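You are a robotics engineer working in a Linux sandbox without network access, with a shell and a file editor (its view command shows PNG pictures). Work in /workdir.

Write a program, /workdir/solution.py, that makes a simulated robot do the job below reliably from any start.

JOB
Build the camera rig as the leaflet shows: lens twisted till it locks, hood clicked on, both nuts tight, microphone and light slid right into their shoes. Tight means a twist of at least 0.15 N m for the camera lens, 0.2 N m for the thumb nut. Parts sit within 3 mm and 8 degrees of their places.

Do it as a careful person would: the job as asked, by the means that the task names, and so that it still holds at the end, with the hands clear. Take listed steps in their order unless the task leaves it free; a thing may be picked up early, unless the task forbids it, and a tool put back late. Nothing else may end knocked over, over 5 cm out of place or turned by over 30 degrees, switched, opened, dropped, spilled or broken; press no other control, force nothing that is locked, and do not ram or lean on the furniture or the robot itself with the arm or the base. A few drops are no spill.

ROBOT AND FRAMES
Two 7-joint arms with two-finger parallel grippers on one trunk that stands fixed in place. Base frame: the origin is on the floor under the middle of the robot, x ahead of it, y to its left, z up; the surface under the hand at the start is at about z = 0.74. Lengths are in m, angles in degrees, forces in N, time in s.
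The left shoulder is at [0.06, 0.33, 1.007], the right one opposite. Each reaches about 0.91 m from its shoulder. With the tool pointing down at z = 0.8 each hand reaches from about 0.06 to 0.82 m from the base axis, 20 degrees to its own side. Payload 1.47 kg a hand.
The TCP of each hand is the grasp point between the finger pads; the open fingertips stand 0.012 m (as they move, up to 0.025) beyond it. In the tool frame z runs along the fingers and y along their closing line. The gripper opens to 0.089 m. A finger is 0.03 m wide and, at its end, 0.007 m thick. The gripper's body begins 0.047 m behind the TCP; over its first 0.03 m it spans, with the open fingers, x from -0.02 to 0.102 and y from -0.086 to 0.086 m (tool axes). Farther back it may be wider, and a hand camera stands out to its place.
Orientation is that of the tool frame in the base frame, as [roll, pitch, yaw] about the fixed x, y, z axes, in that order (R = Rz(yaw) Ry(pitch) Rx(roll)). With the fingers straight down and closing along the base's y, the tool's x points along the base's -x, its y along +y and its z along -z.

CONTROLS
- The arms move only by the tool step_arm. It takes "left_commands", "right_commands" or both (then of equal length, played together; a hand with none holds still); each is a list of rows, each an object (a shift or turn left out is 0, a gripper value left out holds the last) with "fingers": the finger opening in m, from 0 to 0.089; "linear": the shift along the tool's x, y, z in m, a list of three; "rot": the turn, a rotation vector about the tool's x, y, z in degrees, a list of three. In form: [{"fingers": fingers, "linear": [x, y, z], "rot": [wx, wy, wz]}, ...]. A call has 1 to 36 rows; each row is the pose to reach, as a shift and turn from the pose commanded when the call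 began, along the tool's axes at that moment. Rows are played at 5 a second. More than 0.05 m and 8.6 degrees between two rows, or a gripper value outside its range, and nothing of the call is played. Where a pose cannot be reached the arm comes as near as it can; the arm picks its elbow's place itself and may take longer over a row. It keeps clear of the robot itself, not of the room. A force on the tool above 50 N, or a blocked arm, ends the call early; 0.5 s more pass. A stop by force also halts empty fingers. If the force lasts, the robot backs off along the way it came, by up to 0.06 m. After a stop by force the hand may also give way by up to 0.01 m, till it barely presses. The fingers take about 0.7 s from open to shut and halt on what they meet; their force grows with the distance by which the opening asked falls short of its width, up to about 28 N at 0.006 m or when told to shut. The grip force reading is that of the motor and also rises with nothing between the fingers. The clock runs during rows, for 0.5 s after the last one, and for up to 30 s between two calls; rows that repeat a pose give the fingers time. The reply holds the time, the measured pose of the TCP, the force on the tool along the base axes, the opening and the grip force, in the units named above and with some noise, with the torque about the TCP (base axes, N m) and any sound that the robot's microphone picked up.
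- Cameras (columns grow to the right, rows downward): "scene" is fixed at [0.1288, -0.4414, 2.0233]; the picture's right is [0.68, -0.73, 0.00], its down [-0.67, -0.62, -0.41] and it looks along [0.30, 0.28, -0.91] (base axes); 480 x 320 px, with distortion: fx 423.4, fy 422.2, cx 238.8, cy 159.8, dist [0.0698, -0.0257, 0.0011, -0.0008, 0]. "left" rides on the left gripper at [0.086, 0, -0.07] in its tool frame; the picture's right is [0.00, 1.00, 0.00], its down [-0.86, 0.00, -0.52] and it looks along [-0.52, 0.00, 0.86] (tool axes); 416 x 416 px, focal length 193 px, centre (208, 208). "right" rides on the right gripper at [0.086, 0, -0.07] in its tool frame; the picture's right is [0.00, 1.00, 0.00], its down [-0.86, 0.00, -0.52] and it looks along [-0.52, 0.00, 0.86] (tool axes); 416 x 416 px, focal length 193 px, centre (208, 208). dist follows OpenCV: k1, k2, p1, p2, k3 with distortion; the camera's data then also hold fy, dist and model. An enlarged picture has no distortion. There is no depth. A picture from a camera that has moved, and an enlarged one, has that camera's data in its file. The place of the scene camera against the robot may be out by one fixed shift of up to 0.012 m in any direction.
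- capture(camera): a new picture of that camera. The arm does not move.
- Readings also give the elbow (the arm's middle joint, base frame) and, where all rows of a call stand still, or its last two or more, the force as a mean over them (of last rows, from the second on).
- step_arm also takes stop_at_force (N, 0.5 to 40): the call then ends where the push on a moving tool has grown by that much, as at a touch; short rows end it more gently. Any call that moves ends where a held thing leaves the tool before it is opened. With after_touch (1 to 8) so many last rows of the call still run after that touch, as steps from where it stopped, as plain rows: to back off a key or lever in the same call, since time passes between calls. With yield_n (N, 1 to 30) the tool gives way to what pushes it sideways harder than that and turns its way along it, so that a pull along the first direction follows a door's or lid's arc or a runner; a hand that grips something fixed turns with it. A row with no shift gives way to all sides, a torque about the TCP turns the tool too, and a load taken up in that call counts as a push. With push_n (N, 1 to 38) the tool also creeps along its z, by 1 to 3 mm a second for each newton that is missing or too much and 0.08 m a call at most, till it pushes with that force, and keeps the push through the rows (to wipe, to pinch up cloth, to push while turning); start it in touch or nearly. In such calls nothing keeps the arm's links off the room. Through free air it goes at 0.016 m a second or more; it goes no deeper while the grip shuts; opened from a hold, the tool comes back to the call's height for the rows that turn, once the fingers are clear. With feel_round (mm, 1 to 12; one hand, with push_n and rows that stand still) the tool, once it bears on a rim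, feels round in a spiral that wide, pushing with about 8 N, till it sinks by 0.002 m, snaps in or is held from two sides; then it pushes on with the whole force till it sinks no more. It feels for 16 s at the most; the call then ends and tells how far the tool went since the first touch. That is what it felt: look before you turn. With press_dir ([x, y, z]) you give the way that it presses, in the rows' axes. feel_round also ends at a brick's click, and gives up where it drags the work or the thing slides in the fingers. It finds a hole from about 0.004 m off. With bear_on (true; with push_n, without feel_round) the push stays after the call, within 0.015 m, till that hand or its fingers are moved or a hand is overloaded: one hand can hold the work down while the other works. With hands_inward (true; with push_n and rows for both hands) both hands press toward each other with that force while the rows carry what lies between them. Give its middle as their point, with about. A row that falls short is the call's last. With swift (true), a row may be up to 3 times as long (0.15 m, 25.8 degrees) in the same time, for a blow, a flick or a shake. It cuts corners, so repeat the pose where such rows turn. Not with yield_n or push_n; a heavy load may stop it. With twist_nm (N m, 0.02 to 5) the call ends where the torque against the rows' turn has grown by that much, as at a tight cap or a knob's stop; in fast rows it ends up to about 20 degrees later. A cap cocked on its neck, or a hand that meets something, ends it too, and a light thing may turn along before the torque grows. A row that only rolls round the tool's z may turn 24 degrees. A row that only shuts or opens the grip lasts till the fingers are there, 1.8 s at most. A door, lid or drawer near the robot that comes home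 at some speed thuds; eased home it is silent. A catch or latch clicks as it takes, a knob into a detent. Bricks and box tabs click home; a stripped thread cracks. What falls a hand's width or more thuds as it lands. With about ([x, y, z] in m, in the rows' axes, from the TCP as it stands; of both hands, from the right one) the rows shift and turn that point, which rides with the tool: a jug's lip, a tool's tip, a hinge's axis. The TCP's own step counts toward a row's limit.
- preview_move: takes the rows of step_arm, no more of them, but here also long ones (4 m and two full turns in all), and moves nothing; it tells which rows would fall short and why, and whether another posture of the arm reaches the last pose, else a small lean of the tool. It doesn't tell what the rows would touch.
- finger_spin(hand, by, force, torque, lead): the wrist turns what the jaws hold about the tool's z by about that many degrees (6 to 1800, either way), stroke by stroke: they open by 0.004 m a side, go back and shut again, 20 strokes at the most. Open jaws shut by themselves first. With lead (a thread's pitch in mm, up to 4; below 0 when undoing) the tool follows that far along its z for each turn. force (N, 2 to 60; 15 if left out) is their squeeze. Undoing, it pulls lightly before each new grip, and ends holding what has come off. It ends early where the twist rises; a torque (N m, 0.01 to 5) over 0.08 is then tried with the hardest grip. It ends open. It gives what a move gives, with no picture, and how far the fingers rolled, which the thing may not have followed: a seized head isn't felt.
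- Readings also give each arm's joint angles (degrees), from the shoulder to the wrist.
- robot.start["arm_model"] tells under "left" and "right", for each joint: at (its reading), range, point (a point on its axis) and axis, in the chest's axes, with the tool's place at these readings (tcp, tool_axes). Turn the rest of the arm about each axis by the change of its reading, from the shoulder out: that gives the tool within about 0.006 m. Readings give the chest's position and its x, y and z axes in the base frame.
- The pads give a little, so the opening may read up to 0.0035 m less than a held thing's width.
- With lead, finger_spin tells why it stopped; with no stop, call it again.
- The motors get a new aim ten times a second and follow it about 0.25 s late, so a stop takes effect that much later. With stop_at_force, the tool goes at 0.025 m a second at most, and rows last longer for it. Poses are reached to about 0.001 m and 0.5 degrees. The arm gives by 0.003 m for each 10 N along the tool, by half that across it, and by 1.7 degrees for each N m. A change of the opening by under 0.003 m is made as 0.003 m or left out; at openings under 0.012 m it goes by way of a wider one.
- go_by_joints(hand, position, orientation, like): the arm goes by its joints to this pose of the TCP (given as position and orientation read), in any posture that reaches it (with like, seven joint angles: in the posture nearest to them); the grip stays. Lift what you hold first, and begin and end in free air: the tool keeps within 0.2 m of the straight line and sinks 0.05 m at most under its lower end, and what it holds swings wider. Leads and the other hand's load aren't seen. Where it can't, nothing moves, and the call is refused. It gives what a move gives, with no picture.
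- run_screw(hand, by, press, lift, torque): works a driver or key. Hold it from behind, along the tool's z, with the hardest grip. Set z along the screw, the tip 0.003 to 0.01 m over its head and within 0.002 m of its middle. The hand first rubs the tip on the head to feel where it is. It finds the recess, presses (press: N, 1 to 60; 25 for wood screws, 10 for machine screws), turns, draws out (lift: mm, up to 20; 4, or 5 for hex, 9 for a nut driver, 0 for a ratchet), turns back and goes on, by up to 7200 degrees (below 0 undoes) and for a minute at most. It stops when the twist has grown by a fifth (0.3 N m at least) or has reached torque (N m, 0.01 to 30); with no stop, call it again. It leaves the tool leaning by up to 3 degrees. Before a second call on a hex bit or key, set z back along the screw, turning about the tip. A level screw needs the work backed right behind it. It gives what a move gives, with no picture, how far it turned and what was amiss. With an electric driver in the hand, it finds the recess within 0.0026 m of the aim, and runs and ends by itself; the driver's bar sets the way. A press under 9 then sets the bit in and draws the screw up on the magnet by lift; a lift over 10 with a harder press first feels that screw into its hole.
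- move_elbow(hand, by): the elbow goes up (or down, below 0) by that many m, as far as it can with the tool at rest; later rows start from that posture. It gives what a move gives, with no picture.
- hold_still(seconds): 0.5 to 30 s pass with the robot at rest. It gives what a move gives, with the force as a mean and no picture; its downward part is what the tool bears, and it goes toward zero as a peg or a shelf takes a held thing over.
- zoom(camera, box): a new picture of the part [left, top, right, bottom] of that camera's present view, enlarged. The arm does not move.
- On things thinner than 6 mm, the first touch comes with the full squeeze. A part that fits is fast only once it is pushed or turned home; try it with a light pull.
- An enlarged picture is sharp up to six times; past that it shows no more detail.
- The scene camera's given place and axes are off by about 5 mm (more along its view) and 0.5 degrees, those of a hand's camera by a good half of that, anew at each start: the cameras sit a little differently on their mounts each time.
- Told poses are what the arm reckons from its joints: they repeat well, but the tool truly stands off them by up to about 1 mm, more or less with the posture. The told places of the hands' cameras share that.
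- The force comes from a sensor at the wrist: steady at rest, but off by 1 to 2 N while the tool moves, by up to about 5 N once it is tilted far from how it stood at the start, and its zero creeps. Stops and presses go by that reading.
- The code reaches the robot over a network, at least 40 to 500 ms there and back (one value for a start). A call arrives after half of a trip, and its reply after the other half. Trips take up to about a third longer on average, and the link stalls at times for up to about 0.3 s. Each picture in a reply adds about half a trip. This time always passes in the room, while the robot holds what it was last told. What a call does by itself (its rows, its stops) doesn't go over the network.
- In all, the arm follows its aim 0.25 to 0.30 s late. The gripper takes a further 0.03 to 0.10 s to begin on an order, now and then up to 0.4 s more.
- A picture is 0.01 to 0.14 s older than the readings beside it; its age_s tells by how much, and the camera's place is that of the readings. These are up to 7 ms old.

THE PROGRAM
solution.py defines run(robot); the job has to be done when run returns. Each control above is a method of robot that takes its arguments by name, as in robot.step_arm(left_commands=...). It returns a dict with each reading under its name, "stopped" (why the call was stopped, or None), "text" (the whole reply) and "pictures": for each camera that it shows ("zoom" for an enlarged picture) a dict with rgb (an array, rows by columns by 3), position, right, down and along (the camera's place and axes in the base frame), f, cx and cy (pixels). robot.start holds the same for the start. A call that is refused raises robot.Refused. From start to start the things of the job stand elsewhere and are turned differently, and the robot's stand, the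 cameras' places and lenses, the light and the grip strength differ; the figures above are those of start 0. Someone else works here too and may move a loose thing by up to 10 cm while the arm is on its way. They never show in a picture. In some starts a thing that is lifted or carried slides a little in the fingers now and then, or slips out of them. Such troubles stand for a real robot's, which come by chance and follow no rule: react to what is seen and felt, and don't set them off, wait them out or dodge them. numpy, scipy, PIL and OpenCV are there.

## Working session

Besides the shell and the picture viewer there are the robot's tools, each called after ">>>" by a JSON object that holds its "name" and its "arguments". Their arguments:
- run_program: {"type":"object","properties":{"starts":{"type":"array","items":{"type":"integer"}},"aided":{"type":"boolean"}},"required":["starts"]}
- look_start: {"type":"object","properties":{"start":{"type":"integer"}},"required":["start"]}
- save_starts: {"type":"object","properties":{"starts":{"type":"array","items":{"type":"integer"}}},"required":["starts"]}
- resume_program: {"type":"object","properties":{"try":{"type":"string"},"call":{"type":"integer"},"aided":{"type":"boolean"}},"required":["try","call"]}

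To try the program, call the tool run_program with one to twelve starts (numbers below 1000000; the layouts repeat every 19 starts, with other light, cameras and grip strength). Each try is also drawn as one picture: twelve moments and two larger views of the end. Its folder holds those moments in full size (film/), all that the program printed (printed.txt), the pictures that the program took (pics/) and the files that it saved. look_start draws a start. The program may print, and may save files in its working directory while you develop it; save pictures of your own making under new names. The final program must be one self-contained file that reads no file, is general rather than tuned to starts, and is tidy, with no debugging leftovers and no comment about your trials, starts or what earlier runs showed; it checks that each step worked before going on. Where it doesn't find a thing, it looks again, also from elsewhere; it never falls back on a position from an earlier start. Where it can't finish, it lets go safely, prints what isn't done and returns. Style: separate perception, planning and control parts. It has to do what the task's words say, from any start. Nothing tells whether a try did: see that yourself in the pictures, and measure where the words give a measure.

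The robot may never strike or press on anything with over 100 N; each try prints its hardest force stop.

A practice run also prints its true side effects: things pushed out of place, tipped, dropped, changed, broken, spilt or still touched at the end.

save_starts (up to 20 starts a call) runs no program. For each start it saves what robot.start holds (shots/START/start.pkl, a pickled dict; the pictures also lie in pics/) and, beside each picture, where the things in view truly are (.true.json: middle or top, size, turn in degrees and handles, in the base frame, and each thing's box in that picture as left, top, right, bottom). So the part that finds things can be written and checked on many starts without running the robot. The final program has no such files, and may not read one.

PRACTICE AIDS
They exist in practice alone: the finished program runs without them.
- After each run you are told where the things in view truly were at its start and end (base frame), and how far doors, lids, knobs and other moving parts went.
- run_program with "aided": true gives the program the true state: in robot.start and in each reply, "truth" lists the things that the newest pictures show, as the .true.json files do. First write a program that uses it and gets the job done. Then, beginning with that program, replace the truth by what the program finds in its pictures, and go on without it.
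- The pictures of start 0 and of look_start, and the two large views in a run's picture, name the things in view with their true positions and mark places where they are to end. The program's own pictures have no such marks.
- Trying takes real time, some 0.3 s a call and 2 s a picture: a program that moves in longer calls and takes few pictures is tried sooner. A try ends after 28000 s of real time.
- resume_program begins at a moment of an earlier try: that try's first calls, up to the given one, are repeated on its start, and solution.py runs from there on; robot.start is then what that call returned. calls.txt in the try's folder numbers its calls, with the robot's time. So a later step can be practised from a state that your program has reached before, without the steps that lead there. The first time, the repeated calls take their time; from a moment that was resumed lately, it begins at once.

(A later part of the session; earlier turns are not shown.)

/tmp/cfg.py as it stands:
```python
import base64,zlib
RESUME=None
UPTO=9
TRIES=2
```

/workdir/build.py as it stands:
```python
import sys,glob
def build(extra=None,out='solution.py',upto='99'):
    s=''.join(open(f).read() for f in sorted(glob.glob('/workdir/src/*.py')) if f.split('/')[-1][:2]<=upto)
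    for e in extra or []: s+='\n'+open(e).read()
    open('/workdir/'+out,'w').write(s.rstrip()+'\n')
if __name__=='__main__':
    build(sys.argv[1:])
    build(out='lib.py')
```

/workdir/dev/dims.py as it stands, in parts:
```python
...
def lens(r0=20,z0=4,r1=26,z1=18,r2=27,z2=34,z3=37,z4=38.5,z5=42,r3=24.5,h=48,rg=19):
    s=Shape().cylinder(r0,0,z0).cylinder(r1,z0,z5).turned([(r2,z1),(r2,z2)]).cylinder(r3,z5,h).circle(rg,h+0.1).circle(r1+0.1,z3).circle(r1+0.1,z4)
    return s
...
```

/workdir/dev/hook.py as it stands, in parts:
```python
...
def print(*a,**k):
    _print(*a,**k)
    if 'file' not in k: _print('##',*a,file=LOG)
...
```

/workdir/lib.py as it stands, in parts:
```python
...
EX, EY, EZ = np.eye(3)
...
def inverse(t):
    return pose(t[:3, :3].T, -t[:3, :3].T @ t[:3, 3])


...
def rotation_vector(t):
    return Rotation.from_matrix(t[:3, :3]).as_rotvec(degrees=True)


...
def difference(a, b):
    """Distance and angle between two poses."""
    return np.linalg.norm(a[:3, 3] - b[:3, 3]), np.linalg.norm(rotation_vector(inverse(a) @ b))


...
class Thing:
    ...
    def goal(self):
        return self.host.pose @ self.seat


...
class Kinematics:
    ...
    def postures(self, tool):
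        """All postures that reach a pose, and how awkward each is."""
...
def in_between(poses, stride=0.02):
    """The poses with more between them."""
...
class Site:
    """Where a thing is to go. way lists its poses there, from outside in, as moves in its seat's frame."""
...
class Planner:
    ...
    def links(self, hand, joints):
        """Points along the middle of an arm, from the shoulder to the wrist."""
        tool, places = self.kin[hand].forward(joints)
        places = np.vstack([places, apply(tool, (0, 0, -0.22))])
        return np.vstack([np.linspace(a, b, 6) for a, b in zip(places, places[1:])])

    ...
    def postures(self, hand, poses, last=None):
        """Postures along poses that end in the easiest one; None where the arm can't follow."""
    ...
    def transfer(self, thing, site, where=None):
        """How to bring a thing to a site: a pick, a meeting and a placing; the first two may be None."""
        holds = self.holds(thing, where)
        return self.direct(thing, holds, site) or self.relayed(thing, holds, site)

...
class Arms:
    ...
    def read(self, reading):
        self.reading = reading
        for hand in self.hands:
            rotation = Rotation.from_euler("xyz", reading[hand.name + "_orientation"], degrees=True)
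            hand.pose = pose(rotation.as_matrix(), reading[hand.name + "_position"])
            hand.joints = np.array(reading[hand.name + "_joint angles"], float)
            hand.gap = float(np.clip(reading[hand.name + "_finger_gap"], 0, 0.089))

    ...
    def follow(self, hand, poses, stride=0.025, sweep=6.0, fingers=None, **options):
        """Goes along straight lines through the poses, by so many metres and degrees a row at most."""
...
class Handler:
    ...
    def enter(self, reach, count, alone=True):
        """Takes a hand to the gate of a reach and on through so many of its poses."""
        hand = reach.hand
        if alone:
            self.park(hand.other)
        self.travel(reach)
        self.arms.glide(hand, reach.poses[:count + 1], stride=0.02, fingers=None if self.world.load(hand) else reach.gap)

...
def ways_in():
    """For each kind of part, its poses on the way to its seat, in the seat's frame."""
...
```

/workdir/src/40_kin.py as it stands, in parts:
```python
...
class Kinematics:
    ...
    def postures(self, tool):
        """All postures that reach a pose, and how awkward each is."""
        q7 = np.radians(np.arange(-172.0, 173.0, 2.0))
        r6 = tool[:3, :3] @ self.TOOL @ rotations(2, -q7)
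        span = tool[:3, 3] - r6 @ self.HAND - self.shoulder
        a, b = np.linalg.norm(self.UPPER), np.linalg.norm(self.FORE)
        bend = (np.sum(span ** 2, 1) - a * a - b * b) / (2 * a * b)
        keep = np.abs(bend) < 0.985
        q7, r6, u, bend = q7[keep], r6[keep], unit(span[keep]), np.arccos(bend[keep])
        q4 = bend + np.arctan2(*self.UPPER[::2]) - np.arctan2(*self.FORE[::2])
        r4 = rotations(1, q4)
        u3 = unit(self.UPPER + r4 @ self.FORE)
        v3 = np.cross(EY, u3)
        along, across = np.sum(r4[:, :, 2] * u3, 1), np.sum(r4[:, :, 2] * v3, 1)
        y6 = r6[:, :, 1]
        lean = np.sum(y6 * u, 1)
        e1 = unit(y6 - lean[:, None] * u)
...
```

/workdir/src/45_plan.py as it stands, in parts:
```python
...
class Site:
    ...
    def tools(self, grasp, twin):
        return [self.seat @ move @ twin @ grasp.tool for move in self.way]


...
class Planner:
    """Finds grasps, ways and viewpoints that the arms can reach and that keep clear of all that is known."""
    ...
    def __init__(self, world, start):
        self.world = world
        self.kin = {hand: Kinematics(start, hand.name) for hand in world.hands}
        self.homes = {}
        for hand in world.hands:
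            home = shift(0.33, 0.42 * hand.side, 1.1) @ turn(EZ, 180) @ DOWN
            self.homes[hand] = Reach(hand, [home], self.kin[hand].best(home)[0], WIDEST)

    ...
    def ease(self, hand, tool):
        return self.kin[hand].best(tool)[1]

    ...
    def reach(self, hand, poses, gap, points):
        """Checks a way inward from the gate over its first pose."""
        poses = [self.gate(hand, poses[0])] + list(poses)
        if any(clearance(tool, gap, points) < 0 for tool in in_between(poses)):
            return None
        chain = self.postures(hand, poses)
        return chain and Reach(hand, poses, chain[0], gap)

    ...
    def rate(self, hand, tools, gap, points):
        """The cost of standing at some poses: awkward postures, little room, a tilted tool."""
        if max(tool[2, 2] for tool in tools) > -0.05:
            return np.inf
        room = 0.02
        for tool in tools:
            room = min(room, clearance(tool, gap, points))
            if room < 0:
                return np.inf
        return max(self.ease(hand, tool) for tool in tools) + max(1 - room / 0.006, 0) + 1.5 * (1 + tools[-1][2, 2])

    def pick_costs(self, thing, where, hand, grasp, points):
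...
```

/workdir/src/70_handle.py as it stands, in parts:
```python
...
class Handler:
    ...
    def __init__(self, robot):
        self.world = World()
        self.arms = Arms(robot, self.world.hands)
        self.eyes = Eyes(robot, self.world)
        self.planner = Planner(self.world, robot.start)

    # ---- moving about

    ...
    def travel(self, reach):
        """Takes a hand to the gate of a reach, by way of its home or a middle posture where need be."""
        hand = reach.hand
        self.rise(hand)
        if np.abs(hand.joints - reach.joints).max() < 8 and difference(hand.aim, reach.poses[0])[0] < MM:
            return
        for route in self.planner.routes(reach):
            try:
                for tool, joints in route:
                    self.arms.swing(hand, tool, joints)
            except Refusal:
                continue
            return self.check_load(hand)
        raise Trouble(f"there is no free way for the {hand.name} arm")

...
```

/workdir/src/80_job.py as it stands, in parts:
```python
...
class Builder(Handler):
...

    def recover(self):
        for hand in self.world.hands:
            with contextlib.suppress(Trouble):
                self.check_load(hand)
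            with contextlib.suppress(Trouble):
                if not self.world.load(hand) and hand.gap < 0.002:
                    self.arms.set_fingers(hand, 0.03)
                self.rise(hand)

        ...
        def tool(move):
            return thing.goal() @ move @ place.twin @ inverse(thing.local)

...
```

```bash
cd /workdir && cat src/34_find.py dev/hook.py dev/mk.py; tail -n 40 runs/022_start0/log.txt | cut -c1-260
```

```text
# ======================================================================================
# Perception: finding things on the table
# ======================================================================================

# Spans of brightness, redness and blueness of each paint, as logarithms against the table's colour.
PAINTS = {
    "table": ((-0.3, 0.25), (-0.03, 0.04), (-0.05, 0.025)),
    "dark": ((-4, -0.75), (-0.06, 0.08), (-0.06, 0.07)),
    "slate": ((-0.85, -0.28), (-0.08, 0.0), (0.055, 0.15)),
    "foam": ((-1.2, -0.55), (-0.06, 0.02), (0.0, 0.09)),
    "metal": ((-0.8, 0.8), (-0.06, 0.01), (0.02, 0.1)),
    "panel": ((-1.2, -0.4), (-0.02, 0.1), (-0.2, 0.0)),
    "glass": ((-1.5, -0.6), (-0.8, -0.15), (0.12, 0.34)),
    "blue": ((-1.2, 0.0), (-0.6, -0.08), (0.2, 0.8)),
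    "red": ((-1.6, 0.1), (0.25, 1.6), (-0.1, 0.1)),
    "wood": ((-1.3, -0.1), (0.18, 0.35), (-0.45, -0.15)),
    "amber": ((-1.1, 0.0), (0.34, 0.65), (-1.4, -0.4)),
}


def paint_maps(view):
    """For each paint, how well each pixel matches it, from 0 to 1."""
    rgb = cv2.GaussianBlur(view.rgb.astype(np.float32), (0, 0), 0.8) + 8
    pixels = rgb[view.open_pixels() > 0]
    grey = pixels[np.ptp(pixels, axis=1) < 0.2 * pixels.mean(1)]
    table = np.median(grey[grey.mean(1) > 0.7 * np.percentile(grey.mean(1), 97)], 0) if len(grey) else 170
    rgb = rgb / np.float32(table)
    features = np.log(np.dstack([rgb.mean(2), rgb[..., 0] / rgb[..., 1], rgb[..., 2] / rgb[..., 1]]))
    maps = []
    for spans in np.float32(list(PAINTS.values())):
        excess = (features - np.clip(features, spans[:, 0], spans[:, 1])) / np.float32((0.12, 0.04, 0.022))
        maps.append(np.exp(-0.5 * np.sum(excess ** 2, 2)))
    return maps


def nearest_views(views, point, count):
    """The views that show a point largest."""
    seeing = []
    for view in views:
        seen = apply(inverse(view.camera), point)
        if view.holds(view.project(seen), 12) and view.open_pixels()[tuple(view.project(seen)[::-1].astype(int))]:
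            seeing.append((np.linalg.norm(seen) / view.f, view))
    return [view for _, view in sorted(seeing, key=lambda s: s[0])[:count]]


class Chart:
    """The space over the table in cells, coloured from several views.

    Layer 0 tells whether some view sees bare table through the cell, the others how many see each paint.
    """

    CELL, STOREY, STOREYS = 2.5 * MM, 5 * MM, 30
    CORNER, SIZE = np.array([0.12, -0.76]), (400, 520)

    def __init__(self, views):
        self.views = views
        pictures = []
        for view in views:
            seen = view.open_pixels().astype(np.float32)
            layers = [m * seen for m in paint_maps(view)] + [seen]
            pictures.append([np.uint8(255 * np.dstack(layers[k:k + 4])) for k in range(0, 12, 4)])
        self.cells = np.zeros((len(PAINTS), self.STOREYS, *self.SIZE), np.uint8)
        for k in range(self.STOREYS):
            plane = self.CELL * EY, self.CELL * EX, np.array([*self.CORNER, TABLE_Z + k * self.STOREY])
            total = np.zeros((3, *self.SIZE, 4), np.uint16)
            for view, picture in zip(views, pictures):
                warped = [cv2.warpPerspective(p, view.homography(plane), self.SIZE[::-1],
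                                              flags=cv2.INTER_LINEAR | cv2.WARP_INVERSE_MAP) for p in picture]
                total += warped
                np.maximum(self.cells[0, k], warped[0][..., 0], out=self.cells[0, k])
            total = np.moveaxis(total, 3, 1).reshape(12, *self.SIZE).astype(np.float32)
            self.cells[1:, k] = 255 * total[1:-1] / np.maximum(total[-1], 300)

    def cells_of(self, points):
        return tuple(np.clip(np.round((points[:, :2] - self.CORNER) / self.CELL), 0, np.array(self.SIZE) - 1).astype(int).T)

    def room(self, parts):
        """Points on everything but the parts, and points of the table's top that nothing else takes up.

        What lies beyond the farthest part counts as a bank that rises from there.
        """
        clouds = np.vstack([part.cloud() for part in parts])
        own = np.zeros(self.SIZE, bool)
        own[self.cells_of(clouds)] = True
        own = ndimage.distance_transform_edt(~own) * self.CELL
        foot = clouds[:, 0].max() + 0.02
        bare = ndimage.binary_opening(self.cells[0, 0] > 128, iterations=3)
        bare[int((foot - self.CORNER[0]) / self.CELL):] = False
        patches = ndimage.label(bare)[0]
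        outline = cv2.convexHull(np.argwhere(patches == np.bincount(patches[bare]).argmax())[:, ::-1].astype(np.int32))
        top = ndimage.binary_erosion(cv2.fillConvexPoly(np.zeros(self.SIZE, np.uint8), outline, 1), iterations=3)
        foreign = ndimage.binary_opening(top & (self.cells[0, 0] < 128) & (own > 0.012), iterations=3)
        solid = (self.cells[0] < 128) & ndimage.binary_dilation(foreign, iterations=6) & (own > 0.008)
        solid = np.logical_and.accumulate(solid | (np.arange(self.STOREYS) < 6)[:, None, None]) & solid
        k, i, j = np.nonzero((solid & ~ndimage.binary_erosion(solid))[:, ::2, ::2])
        clutter = np.column_stack([self.CORNER + 2 * self.CELL * np.column_stack([i, j]), TABLE_Z + k * self.STOREY])
        y, height = np.meshgrid(np.arange(-0.8, 0.5, 0.012), np.arange(0, 0.28, 0.01))
        bank = np.column_stack([foot + 0.7 * height.ravel(), y.ravel(), TABLE_Z + height.ravel()])
        free = top & (bare | (own < 0.012)) & ~ndimage.binary_dilation(foreign, iterations=6)
        return np.vstack([clutter, bank]), self.CORNER + self.CELL * np.argwhere(ndimage.binary_erosion(free, iterations=2))

    @staticmethod
    def stencil(kind, rest):
        """Points in a resting thing that show its paints from above, and points round it (paint 0)."""
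        shape, dice = kind.shape_at(rest), np.random.default_rng(0)
        n = int(kind.radius / (2 * MM)) + 6
        xy = np.stack(np.meshgrid(*[np.arange(-n, n + 1) * 2 * MM] * 2, indexing="ij"), -1)
        feet = np.column_stack([xy.reshape(-1, 2) + apply(rest, kind.middle)[:2], np.full(xy.size // 2, -MM)])
        tops = 0.2 * shape.crossings(apply(inverse(rest), feet), apply(inverse(rest), feet + 0.2 * EZ))
        top = tops.max(1).reshape(xy.shape[:2])
        paint = np.array([list(PAINTS).index(p) for p in shape.paints])[tops.argmax(1)].reshape(top.shape)
        low = 0.9 if len(set(kind.shape.paints)) > 1 else 0.1 if shape is kind.shape else 0.5
        away, nearest = ndimage.distance_transform_edt(top == 0, return_indices=True)
        groups = [(0, (away >= 2.5) & (away <= 4), 0.85 * top[tuple(nearest)])]
        for p in np.unique(paint[top > 0]):
            area = (top > 0) & (paint == p)
            core = ndimage.binary_erosion(area)
            groups.append((p, core if core.sum() > 0.3 * area.sum() else area, dice.uniform(low, 0.95, top.shape) * top))
        rows = []
        for p, area, z in groups:
            count = 40 if p == 0 else int(np.clip(5 * area.sum() ** 0.4, 4, 60))
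            rows.append(dice.permutation(np.column_stack([xy[area], z[area], np.full(area.sum(), p)]))[:count])
        return np.vstack(rows)

    def matches(self, kind, rest, count):
        """The places where a thing resting that way fits the colours best, as (score, pose)."""
        stencil, edge = self.stencil(kind, rest), 52
        storeys = np.clip(np.round(stencil[:, 2] / self.STOREY), 0, self.STOREYS - 1).astype(int)
        paints, (rows, columns) = stencil[:, 3].astype(int), np.array(self.SIZE) - 2 * edge
        upright = abs(rest[2, 2]) > 0.9
        period = 180 if kind.round or (kind.fold == 2 and upright) else 360
        turns = 1 if kind.round and upright else int(max(36, kind.radius / (1.6 * MM)) * period / 360)
        found = []
        for yaw in np.arange(turns) * period / turns:
            steps = np.clip(np.round(stencil[:, :2] @ turn(EZ, yaw)[:2, :2].T / self.CELL) + edge, 0, 2 * edge)
            sums = np.zeros((2, rows, columns), np.uint16)
            for paint, storey, (i, j) in zip(paints, storeys, steps.astype(int)):
                sums[min(paint, 1)] += self.cells[paint, storey, i:i + rows, j:j + columns]
            score = sums[0].astype(np.float32) * sums[1] / (255 ** 2 * np.sum(paints == 0) * np.sum(paints > 0))
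            for _ in range(count):
                cell = np.array(np.unravel_index(score.argmax(), score.shape))
                found.append((score.max(), self.CORNER + (cell + edge) * self.CELL, yaw))
                score[max(cell[0] - 10, 0):cell[0] + 11, max(cell[1] - 10, 0):cell[1] + 11] = 0
        best = []
        for score, xy, yaw in sorted(found, key=lambda f: -f[0]):
            if all(np.linalg.norm(xy - b[1]) > 0.02 or abs(wrap(yaw - b[2], period)) > 50 for b in best):
                best.append((score, xy, yaw))
                if len(best) == count:
                    break
        centring = shift(*-apply(rest, kind.middle)[:2]) @ rest
        return [(score, flat_pose(*xy, yaw) @ centring) for score, xy, yaw in best]

    def find(self, thing, others, rests):
        """Looks for a thing apart from the others; gives the best merit and pose."""
        taken = cKDTree(np.vstack([t.cloud() for t in others] + [np.zeros((1, 3))]))
        candidates = [(score * (1 if rest is thing.kind.rests[0] else 0.9), where)
                      for rest in rests for score, where in self.matches(thing.kind, rest, 6)
                      if np.mean(taken.query(apply(where, thing.kind.cloud[::5]))[0] < 4 * MM) < 0.2]
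        candidates.sort(key=lambda c: -c[0])
        trial, best = Thing(thing.name, thing.kind), (0.0, None)
        for score, where in candidates[:6]:
            trial.put(where)
            views = nearest_views(self.views, trial.middle(), 4)
            if views and score > max(0.6 * candidates[0][0], 0.15):
                support = fit_things(views, [Freedom.resting(trial)], (7, 5, 3, 2, 2), others)[trial]
                best = max(best, (score * support, trial.pose), key=lambda b: b[0])
        return best

# ---- development hook
import time, pickle, traceback, sys, os
np.set_printoptions(precision=2,suppress=True,linewidth=200)
NAMES={'rig base':'base','video camera':'camera','battery pack':'battery','top bar':'bar','wooden grip':'grip','shotgun microphone':'microphone','video light':'light','amber filter':'filter','camera lens':'lens','lens hood':'hood','thumb nut':'nut'}
LOG=open('log.txt','w',buffering=1)
def log(*a): print(*a,file=LOG)
_print=print
def print(*a,**k):
    _print(*a,**k)
    if 'file' not in k: _print('##',*a,file=LOG)
class Spy:
    def __init__(s,r,n=0):
        s.r=r; s.n=n; s.start=r.start; s.Refused=r.Refused; s.truth={}; s.t=0; s.W=None; s.cpu=time.process_time()
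    def __getattr__(s,name):
        def f(**kw):
            cpu=time.process_time()-s.cpu
            try: L=getattr(s.r,name)(**kw)
            except s.Refused as e:
                log('   REFUSED',name,e); raise
            finally: s.cpu=time.process_time()
            s.n+=1; s.last=L
            who=[f.name for f in traceback.extract_stack()[:-1] if f.name not in('call','play','follow','f','run','attempt','<module>','<listcomp>','<lambda>','wrapped')][-3:]
            h=kw.get('hand') or kw.get('camera') or ('left' if 'left_commands' in kw else 'right' if 'right_commands' in kw else None)
            opt={k:v for k,v in kw.items() if k in('stop_at_force','push_n','feel_round','twist_nm','yield_n','by','torque','lead')}
            txt=''
            if 't' in L: s.t=L['t']
            for k in ([h] if h else ['left','right']):
                if k+'_position' in L:
                    txt+=' %s %s F%s g%.1f'%(k[0],np.array(L[k+'_position'])*1000,np.array(L.get(k+'_mean force',L[k+'_force'])),L[k+'_finger_gap']*1000)
            extra=[k[:260] for k in L['text'].split('\n') if not k.startswith(('left','right','chest','t:','stops so','picture','truth','stopped')) and name not in('zoom','capture')]
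            st=(L.get('stopped') or '').replace('the force on the tool ','').split('; the commanded')[0][:200]
            log('%d t%.0f%s %s %s'%(s.n,s.t,' cpu%.1f'%cpu if cpu>1 else '','>'.join(who),name if name!='step_arm' else ''),opt or '',txt,st,extra or '')
            for t in L.get('truth') or []:
                k=NAMES.get(t['name'])
                if k and name in('zoom','capture'): s.truth.setdefault(s.n,[]).append((k,t))
            return L
        return f
def truth_err(t):
    c=[(np.linalg.norm(np.array(u['centre'])-t.middle()),u) for k,u in SPY.truth.get(SPY.n,[]) if k==t.name.split()[-1]]
    if not c: return ''
    u=min(c,key=lambda c:c[0])[1]
    return 'err%s'%((t.middle()-u['centre'])*1000).round(1)
SHOT=[0]
def overlay(views,things,tag):
    ims=[]
    for v in views[:3]:
        im=cv2.resize((255*(v.rgb/255.)**0.75).astype(np.uint8),None,fx=1.5,fy=1.5,interpolation=cv2.INTER_CUBIC)
        for k,t in enumerate(things):
            at=inverse(v.camera)@t.pose
            o=Outline(v,t.shape,lambda x:at,None,[(sh,inverse(v.camera)@w) for sh,w in v.grippers+[(u.shape,u.pose) for u in SPY.W.known() if u is not t]]); o.trace(0)
            for p in o.pixels(0): cv2.circle(im,tuple(int(a) for a in ((p+0.5)*1.5-0.5)*16),12,[(0,255,0),(255,0,255),(0,255,255),(255,255,0)][k%4],-1,cv2.LINE_AA,4)
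        ims.append(im)
    os.makedirs('ov',exist_ok=True)
    cv2.imwrite('ov/%03d_%s.jpg'%(SPY.n,tag),np.hstack(ims)[...,::-1])
def watch(name):
    old=getattr(Eyes,name)
    def wrapped(self,views,thing,*a,**k):
        before=thing.pose; r=old(self,views,thing,*a,**k)
        things=list(r) if isinstance(r,dict) else [thing]
        d=difference(before,thing.pose)
        log('      ',name,'moved %.1f mm %.1f deg'%(d[0]*1000,d[1]),*['%s %s %s'%(t.name,'%.2f'%r[t] if isinstance(r,dict) else '%.2f'%self._last,truth_err(t)) for t in things])
        overlay(views,things,name+'_'+thing.name.replace(' ','_')); return r
    setattr(Eyes,name,wrapped)
for n in ('locate','locate_held','locate_rig'): watch(n)
_bf=Eyes.best_fit
def bf(self,*a,**k):
    self._last=_bf(self,*a,**k); return self._last
Eyes.best_fit=bf
_find=Chart.find
def cf(self,thing,*a):
    r=_find(self,thing,*a); log('       find',thing.name,'%.2f'%r[0],None if r[1] is None else (r[1][:3,3]*1000,round(yaw_of(r[1])),round(r[1][2,2],1))); return r
Chart.find=cf
_tr=Planner.transfer
def tr(self,thing,*a):
    r=_tr(self,thing,*a)
    log('       plan',thing.name,r and [(x.hand.name,'tilt %.0f'%angle_between(x.poses[-1][:3,2],-EZ),'tcp',x.grasp.tool[:3,3]*1000,'gap %.0f'%(x.gap*1000)) for x in (r[0],r[2]) if x],r and bool(r[1])); return r
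Planner.transfer=tr
def dump(b,k):
    W=b.world
    st=dict(k=k,n=SPY.n,clutter=W.clutter,bare=W.bare,hands=[(h.aim,h.mount,h.flaw) for h in W.hands],things={n:(getattr(t.carrier,'name',None),t.local,t.found,t.width) for n,t in W.things.items()},start={a:SPY.start[a] for a in('arm_model','chest position','pictures')})
    pickle.dump(st,open('state%02d.pkl'%k,'wb')); log('STATE',k,'call',SPY.n)
def restore(b,st):
    W=b.world; W.clutter,W.bare=st['clutter'],st['bare']
    for h,v in zip(W.hands,st['hands']): h.aim,h.mount,h.flaw=v
    for n,(c,l,f,w) in st['things'].items():
        t=W.things[n]; t.carrier=W.things.get(c) or {h.name:h for h in W.hands}.get(c); t.local,t.found,t.width=l,f,w
def run(robot):
    global SPY
    st=pickle.loads(RESUME) if RESUME else None
    SPY=Spy(robot,st['n'] if st else 0)
    if st: SPY.start={**robot.start,**st['start']}
    b=Builder(SPY); SPY.W=b.world; b.TRIES=TRIES
    t0=time.time()
    try:
        if st: restore(b,st)
        else: b.survey(); print('lost',[t.name for t in b.world.lost()])
        for k,(step,thing) in enumerate(b.steps()):
            if st and k<st['k']: continue
            dump(b,k)
            if k>=UPTO: break
            b.attempt(step,thing)
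        else: dump(b,k+1)
        if 'extra' in globals(): extra(b)
    except Trouble as e: print('GAVE UP',e)
    print('real %.0f cpu %.0f'%(time.time()-t0,time.process_time()))
import sys,glob,pickle
sys.path.insert(0,'/workdir')
from build import build
a=dict(x.split('=') for x in sys.argv[1:])
res=None
if 'from' in a:
    r,k=a['from'].split(':'); d=glob.glob(f'/workdir/runs/{r}*')[0]; st=pickle.load(open(f'{d}/state{int(k):02d}.pkl','rb'))
    for p in st['start']['pictures'].values(): p['rgb']=[0]*len(p['rgb'])
    st['bare']=st['bare'].astype('float32'); st['clutter']=st['clutter'].astype('float32')
    res=pickle.dumps(st); print('resume',d.split('/')[-1],'call',st['n'])
open('/tmp/cfg.py','w').write(f"import base64,zlib\nRESUME={'zlib.decompress(base64.b64decode(%r))'%__import__('base64').b64encode(__import__('zlib').compress(res)) if res else None}\nUPTO={a.get('upto',99)}\nTRIES={a.get('tries',6)}\n")
build(['/tmp/cfg.py','/workdir/dev/hook.py']+(['/workdir/dev/'+a['x']] if 'x' in a else [])); build(out='lib.py')
101 t207 hand_over>back_off>glide    l [ 444.6  104.4 1103.7] F[ 0.   0.2 -0.2] g77.5  
102 t207 bring>inspect_held>look zoom    
       locate_held moved 7.6 mm 2.0 deg camera 0.66 err[-4.3  4.  -3.2]
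103 t211 park>travel>swing go_by_joints   l [ 329.8  420.2 1099.6] F[ 0.1  0.2 -0.2] g77.5  
104 t215 enter>travel>swing go_by_joints   r [ 562.9  -93.  1000.5] F[-0.4  0.  -3.9] g43.9  
105 t216 line_up>enter>glide    r [ 562.7  -92.8 1000.3] F[-0.45 -0.02 -3.82] g43.9  
106 t219 drop_in>line_up>glide    r [563.  -86.  862.5] F[-0.6 -0.1 -3.6] g43.9  
107 t219 line_up>sight>look zoom    
       locate_held moved 1.4 mm 0.4 deg camera 0.79 err[-0.5 -8.3 -2.4]
       locate_rig moved 0.6 mm 0.1 deg camera 0.79 err[-0.5 -8.3 -2.4] base 0.81 err[ 0.2 -0.5 -0.2]
108 t220 drop_in>line_up>glide    r [563.2 -84.5 862.4] F[-0.8  0.1 -3.5] g43.9  
109 t223 drop_in>line_up>touch  {'stop_at_force': 5}  r [563.  -85.4 830.8] F[-0.7  0.4 -3.1] g43.9  
110 t223 line_up>sight>look zoom    
       locate_held moved 8.7 mm 2.4 deg camera 0.79 err[-0.9  0.2  0.2]
       locate_rig moved 0.5 mm 0.1 deg camera 0.78 err[-0.9  0.3  0.2] base 0.77 err[ 0.1 -0.7  0.2]
111 t224 drop_in>line_up>settle    r [561.1 -93.2 829.5] F[-0.2 -0.2 -3.6] g43.9  
112 t226 drop_in>line_up>settle    r [561.  -94.9 829.4] F[-0.5  0.3 -3.6] g43.9  
113 t227 drop_in>line_up>settle    r [561.4 -93.5 830.4] F[-0.1  0.  -3.2] g43.9  
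114 t228 drop_in>line_up>settle    r [561.3 -93.5 828.8] F[-0.2 -0.2 -3.4] g43.9  
115 t230 drop_in>slide_home>touch  {'stop_at_force': 6}  r [560.9 -94.  817. ] F[-0.5  0.4 -2.2] g43.9 stopped in row 5 (right hand): changed by as much as was asked 
116 t231 drop_in>let_go>set_fingers    r [561.  -94.  817.1] F[-0.25  0.19 -0.33] g52.4  
117 t233 let_go>back_off>glide    r [563.5 -78.9 875.3] F[-0.6  0.  -0.2] g52.4  
118 t233 drop_in>confirm>look zoom    
       locate_rig moved 0.7 mm 0.6 deg camera 0.76 err[ 0.1 -1.2 -0.6] base 0.81 err[ 0.1 -0.6 -0.2]
## confirm camera 0.76 [ 0.64  0.6  -0.35] 0.5
STATE 3 call 118
STATE 4 call 118
       plan lens [('left', 'tilt 60', 'tcp', array([ 8.58,  0.  , 31.95]), 'gap 72'), ('left', 'tilt 36', 'tcp', array([ 8.58,  0.  , 31.95]), 'gap 63')] False
119 t238 cpu2.2 travel>rise>glide    r [ 563.3  -78.4 1000.4] F[ 0.  -0.1 -0.3] g52.4  
120 t240 park>travel>swing go_by_joints   r [ 331.1 -419.8 1099.7] F[-0.1  0.4  0.1] g52.4  
121 t244 enter>travel>swing go_by_joints   l [ 357.4 -226.3  999.9] F[-0.5  0.3 -0.1] g77.5  
122 t246 pick>enter>glide    l [ 357.6 -225.9  915.9] F[-0.3  0.1  0.3] g71.5  
## lens: the left hand did not get to its pose (it fell short)
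123 t248 recover>rise>glide    l [ 356.9 -226.2 1000.1] F[-0.2  0.2 -0.3] g71.5  
       plan lens [('left', 'tilt 60', 'tcp', array([ 8.58,  0.  , 31.95]), 'gap 72'), ('left', 'tilt 36', 'tcp', array([ 8.58,  0.  , 31.95]), 'gap 63')] False
124 t253 cpu2.1 pick>enter>glide    l [ 357.7 -227.   906.8] F[-0.3  0.1  0.3] g71.5  
## lens: the left hand did not get to its pose (it fell short)
125 t255 recover>rise>glide    l [ 358.2 -226.8 1000.3] F[-0.5  0.1 -0.1] g71.5  
## GAVE UP the lens could not be dealt with
## real 185 cpu 21
```

```bash
cd /workdir && cat > dev/y1.py <<'EOF'
def extra(b):
    W=b.world; lens=W.things['lens']
    plan=b.planner.transfer(lens,Site(lens.goal(),ways_in()['lens']))
    r=plan[0]
    print([p[:3,3] for p in r.poses], r.poses[-1][:3,2], r.joints, b.planner.postures(r.hand,r.poses))
    b.enter(r,0)
    h=r.hand
    print(h.joints, b.arms.reading['left_elbow'])
    rows=[{"linear": step[:3, 3].tolist(), "rot": rotation_vector(step).tolist()} for step in (inverse(h.aim) @ p for p in in_between(r.poses)[1:])]
    print(SPY.r.preview_move(left_commands=rows)['text'])
    b.arms.follow(h,r.poses[:2],0.02)
    print(b.arms.reading['text'])
    print(b.planner.links(h,h.joints))
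EOF
python3 dev/mk.py from=022_start0:4 upto=4 x=y1.py; ls runs/022_start0 runs/022_start0/film
```

```text
resume 022_start0 call 118
runs/022_start0:
calls.txt
film
film.png
log.txt
ov
pics
printed.txt
solution.py
state00.pkl
state01.pkl
state02.pkl
state03.pkl
state04.pkl

runs/022_start0/film:
00_0s.png
01_19s.png
02_29s.png
03_45s.png
04_64s.png
05_87s.png
06_106s.png
07_119s.png
08_169s.png
09_199s.png
10_223s.png
11_255s.png
```

>>> {"name": "resume_program", "arguments": {"try": "022_start0", "call": 118, "aided": true}}

```text
start 0: the program ran to its end; ended at 247 s after 6 calls; force stops 0; side effects: none; picture: runs/023_start0/film.png
truly, at the start (base frame, m): rig base middle [0.572, -0.14, 0.793], turned -99.0 degrees; video camera middle [0.4, -0.078, 0.765], turned -86.0 degrees; battery pack middle [0.446, -0.419, 0.765], turned 166.0 degrees; top bar middle [0.732, -0.218, 0.762], turned -79.0 degrees; wooden grip middle [0.694, 0.041, 0.777], turned -29.0 degrees; wooden grip middle [0.355, 0.119, 0.777], turned -145.0 degrees; shotgun microphone middle [0.431, 0.054, 0.758], turned -16.0 degrees; video light middle [0.49, -0.338, 0.77], turned -176.0 degrees; amber filter middle [0.605, -0.397, 0.774], turned -74.0 degrees; camera lens middle [0.429, -0.186, 0.764], turned -81.0 degrees; lens hood middle [0.396, -0.28, 0.751], turned -34.0 degrees; thumb nut middle [0.58, 0.087, 0.747], turned -43.0 degrees; thumb nut middle [0.497, 0.06, 0.747], turned 124.0 degrees; large sail middle [0.455, -0.508, 0.784], turned -90.0 degrees; filter block middle [0.604, -0.397, 0.749], turned -74.0 degrees; large sail middle [0.455, -0.563, 0.784], turned -90.0 degrees
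truly, at the end (base frame, m): rig base middle [0.571, -0.143, 0.793], turned -99.0 degrees; video camera middle [0.551, -0.14, 0.787], turned -99.0 degrees; battery pack middle [0.603, -0.149, 0.778], turned 80.0 degrees; top bar middle [0.732, -0.218, 0.762], turned -79.0 degrees; wooden grip middle [0.694, 0.041, 0.777], turned -29.0 degrees; wooden grip middle [0.355, 0.119, 0.777], turned -145.0 degrees; shotgun microphone middle [0.431, 0.054, 0.758], turned -16.0 degrees; video light middle [0.49, -0.338, 0.77], turned -176.0 degrees; amber filter middle [0.605, -0.397, 0.774], turned -74.0 degrees; camera lens middle [0.429, -0.186, 0.764], turned -81.0 degrees; lens hood middle [0.396, -0.28, 0.751], turned -34.0 degrees; thumb nut middle [0.58, 0.087, 0.747], turned -43.0 degrees; thumb nut middle [0.497, 0.06, 0.747], turned 124.0 degrees; large sail middle [0.455, -0.508, 0.784], turned -90.0 degrees; filter block middle [0.604, -0.397, 0.749], turned -74.0 degrees; large sail middle [0.455, -0.563, 0.784], turned -90.0 degrees
[array([ 0.36, -0.23,  1.  ]), array([ 0.36, -0.23,  0.81]), array([ 0.42, -0.19,  0.77])] [ 0.75  0.43 -0.5 ] [ 81.96  47.52  -1.3   57.87 -54.18  99.45 114.  ] [array([ 81.96,  47.52,  -1.3 ,  57.87, -54.18,  99.45, 114.  ]), array([ 82.91,  49.28,  -3.59,  61.88, -52.15,  95.17, 118.  ]), array([ 82.24,  52.15,  -2.81,  63.91, -52.37,  92.27, 122.  ]), array([ 80.31,  56.02,   0.24,  64.2 , -54.44,  90.64, 126.  ]), array([ 82.21,  60.77,  -3.61,  63.34, -51.64,  86.91, 128.  ]), array([ 78.17,  60.19,  -2.36,  67.81, -54.75,  82.76, 130.  ]), array([ 73.01,  60.58,   0.43,  70.6 , -59.32,  79.84, 132.  ])]
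[ 83.   47.5  -3.4  57.8 -52.7  98.9 113.7] [0.094, 0.0809, 1.166]
left hand would fall short: row 5, 6, 7, 8, 9, 10, 11, 12, 13, 14 (row 5: the arm would meet the other arm; short by 0.009 m and 0.0 degrees; another posture of the arm reaches the last pose)
t: 246.9
left_position: [0.3581, -0.2261, 0.9156]
left_orientation: [179.7, -59.9, 30.4]
left_force: [-0.6, 0.1, 0.3]
left_ft_torque: [-0.02, -0.02, -0.05]
left_finger_gap: 0.0715
left_gripper_force: 0.0
left_joint angles: [80.5, 51.5, 0.2, 63.5, -54.3, 93.9, 122.0]
left_elbow: [0.1029, 0.0721, 1.1482]
left hand out of reach, approached as far as the arm can: row 6 (row 6: the arm would meet the other arm; short by 0.009 m and 0.0 degrees)
right_position: [0.3297, -0.4199, 1.1]
right_orientation: [179.8, -0.1, 0.2]
right_force: [0.0, -0.2, 0.1]
right_ft_torque: [0.03, -0.01, -0.01]
right_finger_gap: 0.0524
right_gripper_force: 0.0
right_joint angles: [-1.6, -38.2, -10.9, 127.6, -6.9, 89.9, -10.3]
right_elbow: [-0.0811, -0.3361, 1.2689]
left joints allow a turn about the tool's z of: [300.0, -10.0]
chest position: [0.0001, 0.0, 1.007]
chest axes: [[1.0, 0.0, 0.0], [0.0, 1.0, 0.0], [0.0, 0.0, 1.0]]
[[ 0.06  0.33  1.01]
 [ 0.07  0.28  1.04]
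 [ 0.08  0.23  1.06]
 [ 0.09  0.17  1.09]
 [ 0.09  0.12  1.12]
 [ 0.1   0.07  1.15]
 [ 0.1   0.07  1.15]
 [ 0.11  0.    1.13]
 [ 0.13 -0.06  1.12]
 [ 0.14 -0.13  1.1 ]
 [ 0.15 -0.2   1.09]
 [ 0.16 -0.27  1.07]
 [ 0.16 -0.27  1.07]
 [ 0.17 -0.28  1.06]
 [ 0.17 -0.29  1.05]
 [ 0.18 -0.3   1.04]
 [ 0.19 -0.31  1.04]
 [ 0.19 -0.32  1.03]]
real 8 cpu 3
```

View /workdir/runs/022_start0/film.png

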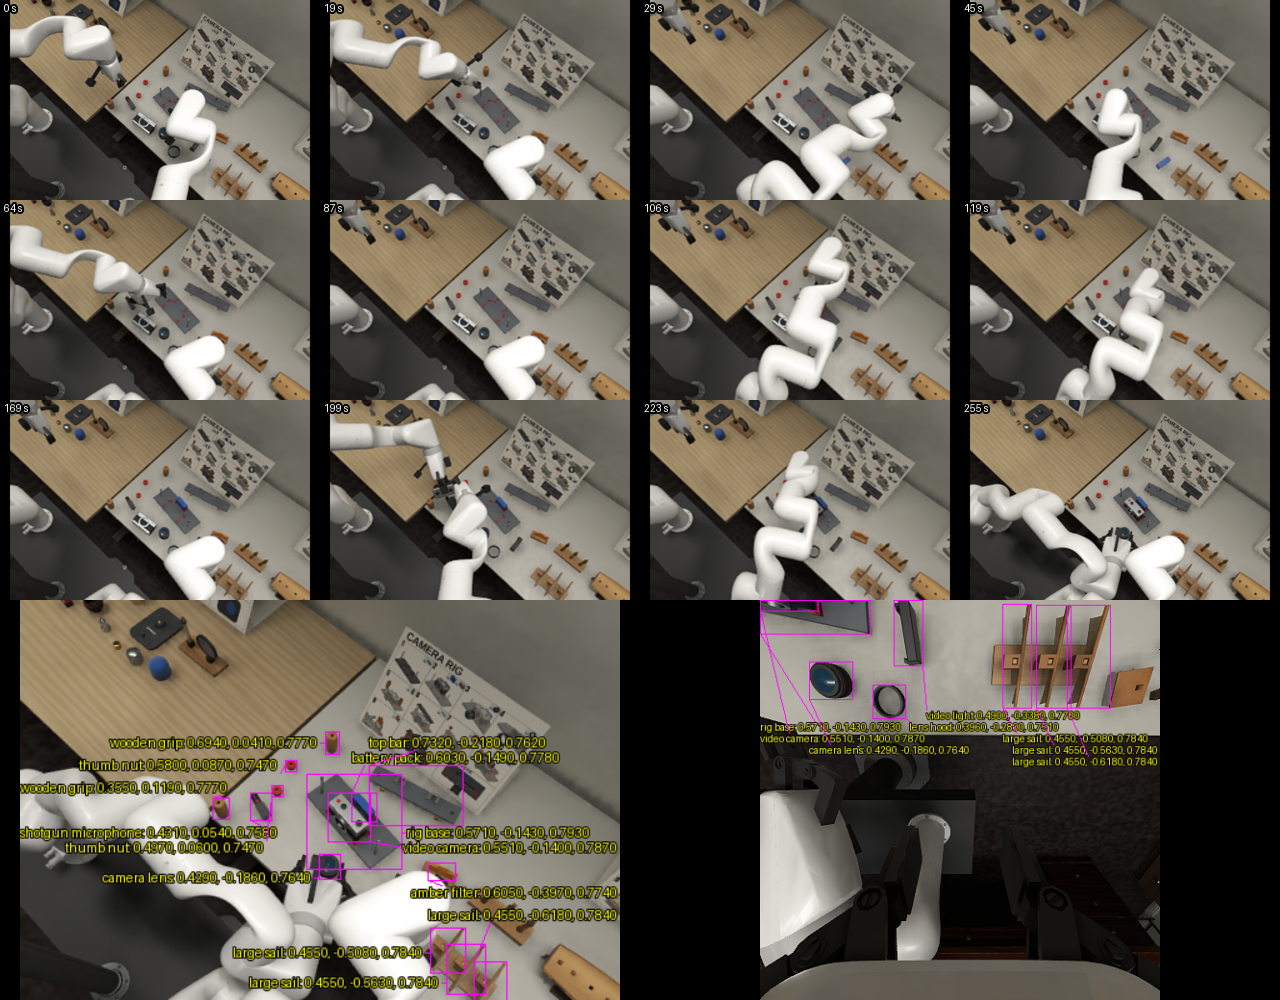

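```bash
cd /workdir && python3 - <<'EOF'
import re
def sub(f,a,b,n=1):
    s=open(f).read(); assert a in s,(f,a); open(f,'w').write(s.replace(a,b,n))
sub('src/40_kin.py',"        keep = np.abs(bend) < 0.985\n","        from_other = np.linalg.norm((span + 2 * self.shoulder * EY)[:, :2], axis=1)\n        keep = (np.abs(bend) < 0.985) & (from_other > 0.22)\n")
sub('src/45_plan.py',"        self.homes = {}\n","        self.homes, self.shunned = {}, []\n")
sub('src/45_plan.py',"""        return max(self.ease(hand, tool) for tool in tools) + max(1 - room / 0.006, 0) + 1.5 * (1 + tools[-1][2, 2])
""","""        failures = sum(h is hand and np.all(np.less(difference(bad, tool), (0.02, 20)))
                       for h, bad in self.shunned for tool in (tools[0], tools[-1]))
        return (max(self.ease(hand, tool) for tool in tools) + max(1 - room / 0.006, 0)
                + 1.5 * (1 + tools[-1][2, 2]) + failures)
""")
sub('src/45_plan.py','''awkward postures, little room, a tilted tool."""''','''awkward postures, little room, a tilted tool, failures there."""''')
sub('src/70_handle.py',"""        hand = reach.hand
        if alone:
""","""        hand, self.last_reach = reach.hand, reach
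        if alone:
""")
sub('src/70_handle.py',"""        self.planner = Planner(self.world, robot.start)
""","""        self.planner = Planner(self.world, robot.start)
        self.last_reach = None
""")
sub('src/80_job.py',"""    def recover(self):
""","""    def recover(self):
        if self.last_reach:
            self.planner.shunned.append((self.last_reach.hand, self.last_reach.poses[-1]))
""")
EOF
cat > dev/sub.py <<'EOF'
def sub(f,a,b,n=1):
    f='/workdir/src/'+f if '/' not in f else f
    s=open(f).read(); assert a in s,(f,a); open(f,'w').write(s.replace(a,b,n))
EOF
python3 dev/mk.py from=022_start0:4 upto=9 tries=2
```

```text
resume 022_start0 call 118
```

>>> {"name": "resume_program", "arguments": {"try": "022_start0", "call": 118, "aided": true}}

```text
start 0: the program ran to its end; ended at 491 s after 121 calls; force stops 0; side effects: none; picture: runs/024_start0/film.png
truly, at the start (base frame, m): rig base middle [0.572, -0.14, 0.793], turned -99.0 degrees; video camera middle [0.4, -0.078, 0.765], turned -86.0 degrees; battery pack middle [0.446, -0.419, 0.765], turned 166.0 degrees; top bar middle [0.732, -0.218, 0.762], turned -79.0 degrees; wooden grip middle [0.694, 0.041, 0.777], turned -29.0 degrees; wooden grip middle [0.355, 0.119, 0.777], turned -145.0 degrees; shotgun microphone middle [0.431, 0.054, 0.758], turned -16.0 degrees; video light middle [0.49, -0.338, 0.77], turned -176.0 degrees; amber filter middle [0.605, -0.397, 0.774], turned -74.0 degrees; camera lens middle [0.429, -0.186, 0.764], turned -81.0 degrees; lens hood middle [0.396, -0.28, 0.751], turned -34.0 degrees; thumb nut middle [0.58, 0.087, 0.747], turned -43.0 degrees; thumb nut middle [0.497, 0.06, 0.747], turned 124.0 degrees; large sail middle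 [0.455, -0.508, 0.784], turned -90.0 degrees; filter block middle [0.604, -0.397, 0.749], turned -74.0 degrees; large sail middle [0.455, -0.563, 0.784], turned -90.0 degrees
truly, at the end (base frame, m): rig base middle [0.581, -0.151, 0.793], turned -98.0 degrees; video camera middle [0.56, -0.148, 0.787], turned -97.0 degrees; battery pack middle [0.613, -0.155, 0.778], turned 82.0 degrees; top bar middle [0.732, -0.218, 0.762], turned -79.0 degrees; wooden grip middle [0.694, 0.041, 0.777], turned -29.0 degrees; wooden grip middle [0.355, 0.119, 0.777], turned -145.0 degrees; shotgun microphone middle [0.431, 0.054, 0.758], turned -16.0 degrees; video light middle [0.49, -0.338, 0.77], turned -176.0 degrees; amber filter middle [0.605, -0.397, 0.774], turned -74.0 degrees; camera lens middle [0.465, -0.133, 0.764], turned 74.0 degrees; lens hood middle [0.396, -0.28, 0.751], turned -34.0 degrees; thumb nut middle [0.58, 0.087, 0.747], turned -43.0 degrees; thumb nut middle [0.497, 0.06, 0.747], turned 124.0 degrees; bar rest middle [0.732, -0.218, 0.747], turned -79.0 degrees; filter block middle [0.604, -0.397, 0.749], turned -74.0 degrees; rig leaflet middle [0.901, -0.167, 0.873], turned -92.0 degrees
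lens: the lens did not lock
lens: the lens did not lock
GAVE UP the lens could not be dealt with
real 162 cpu 10
```

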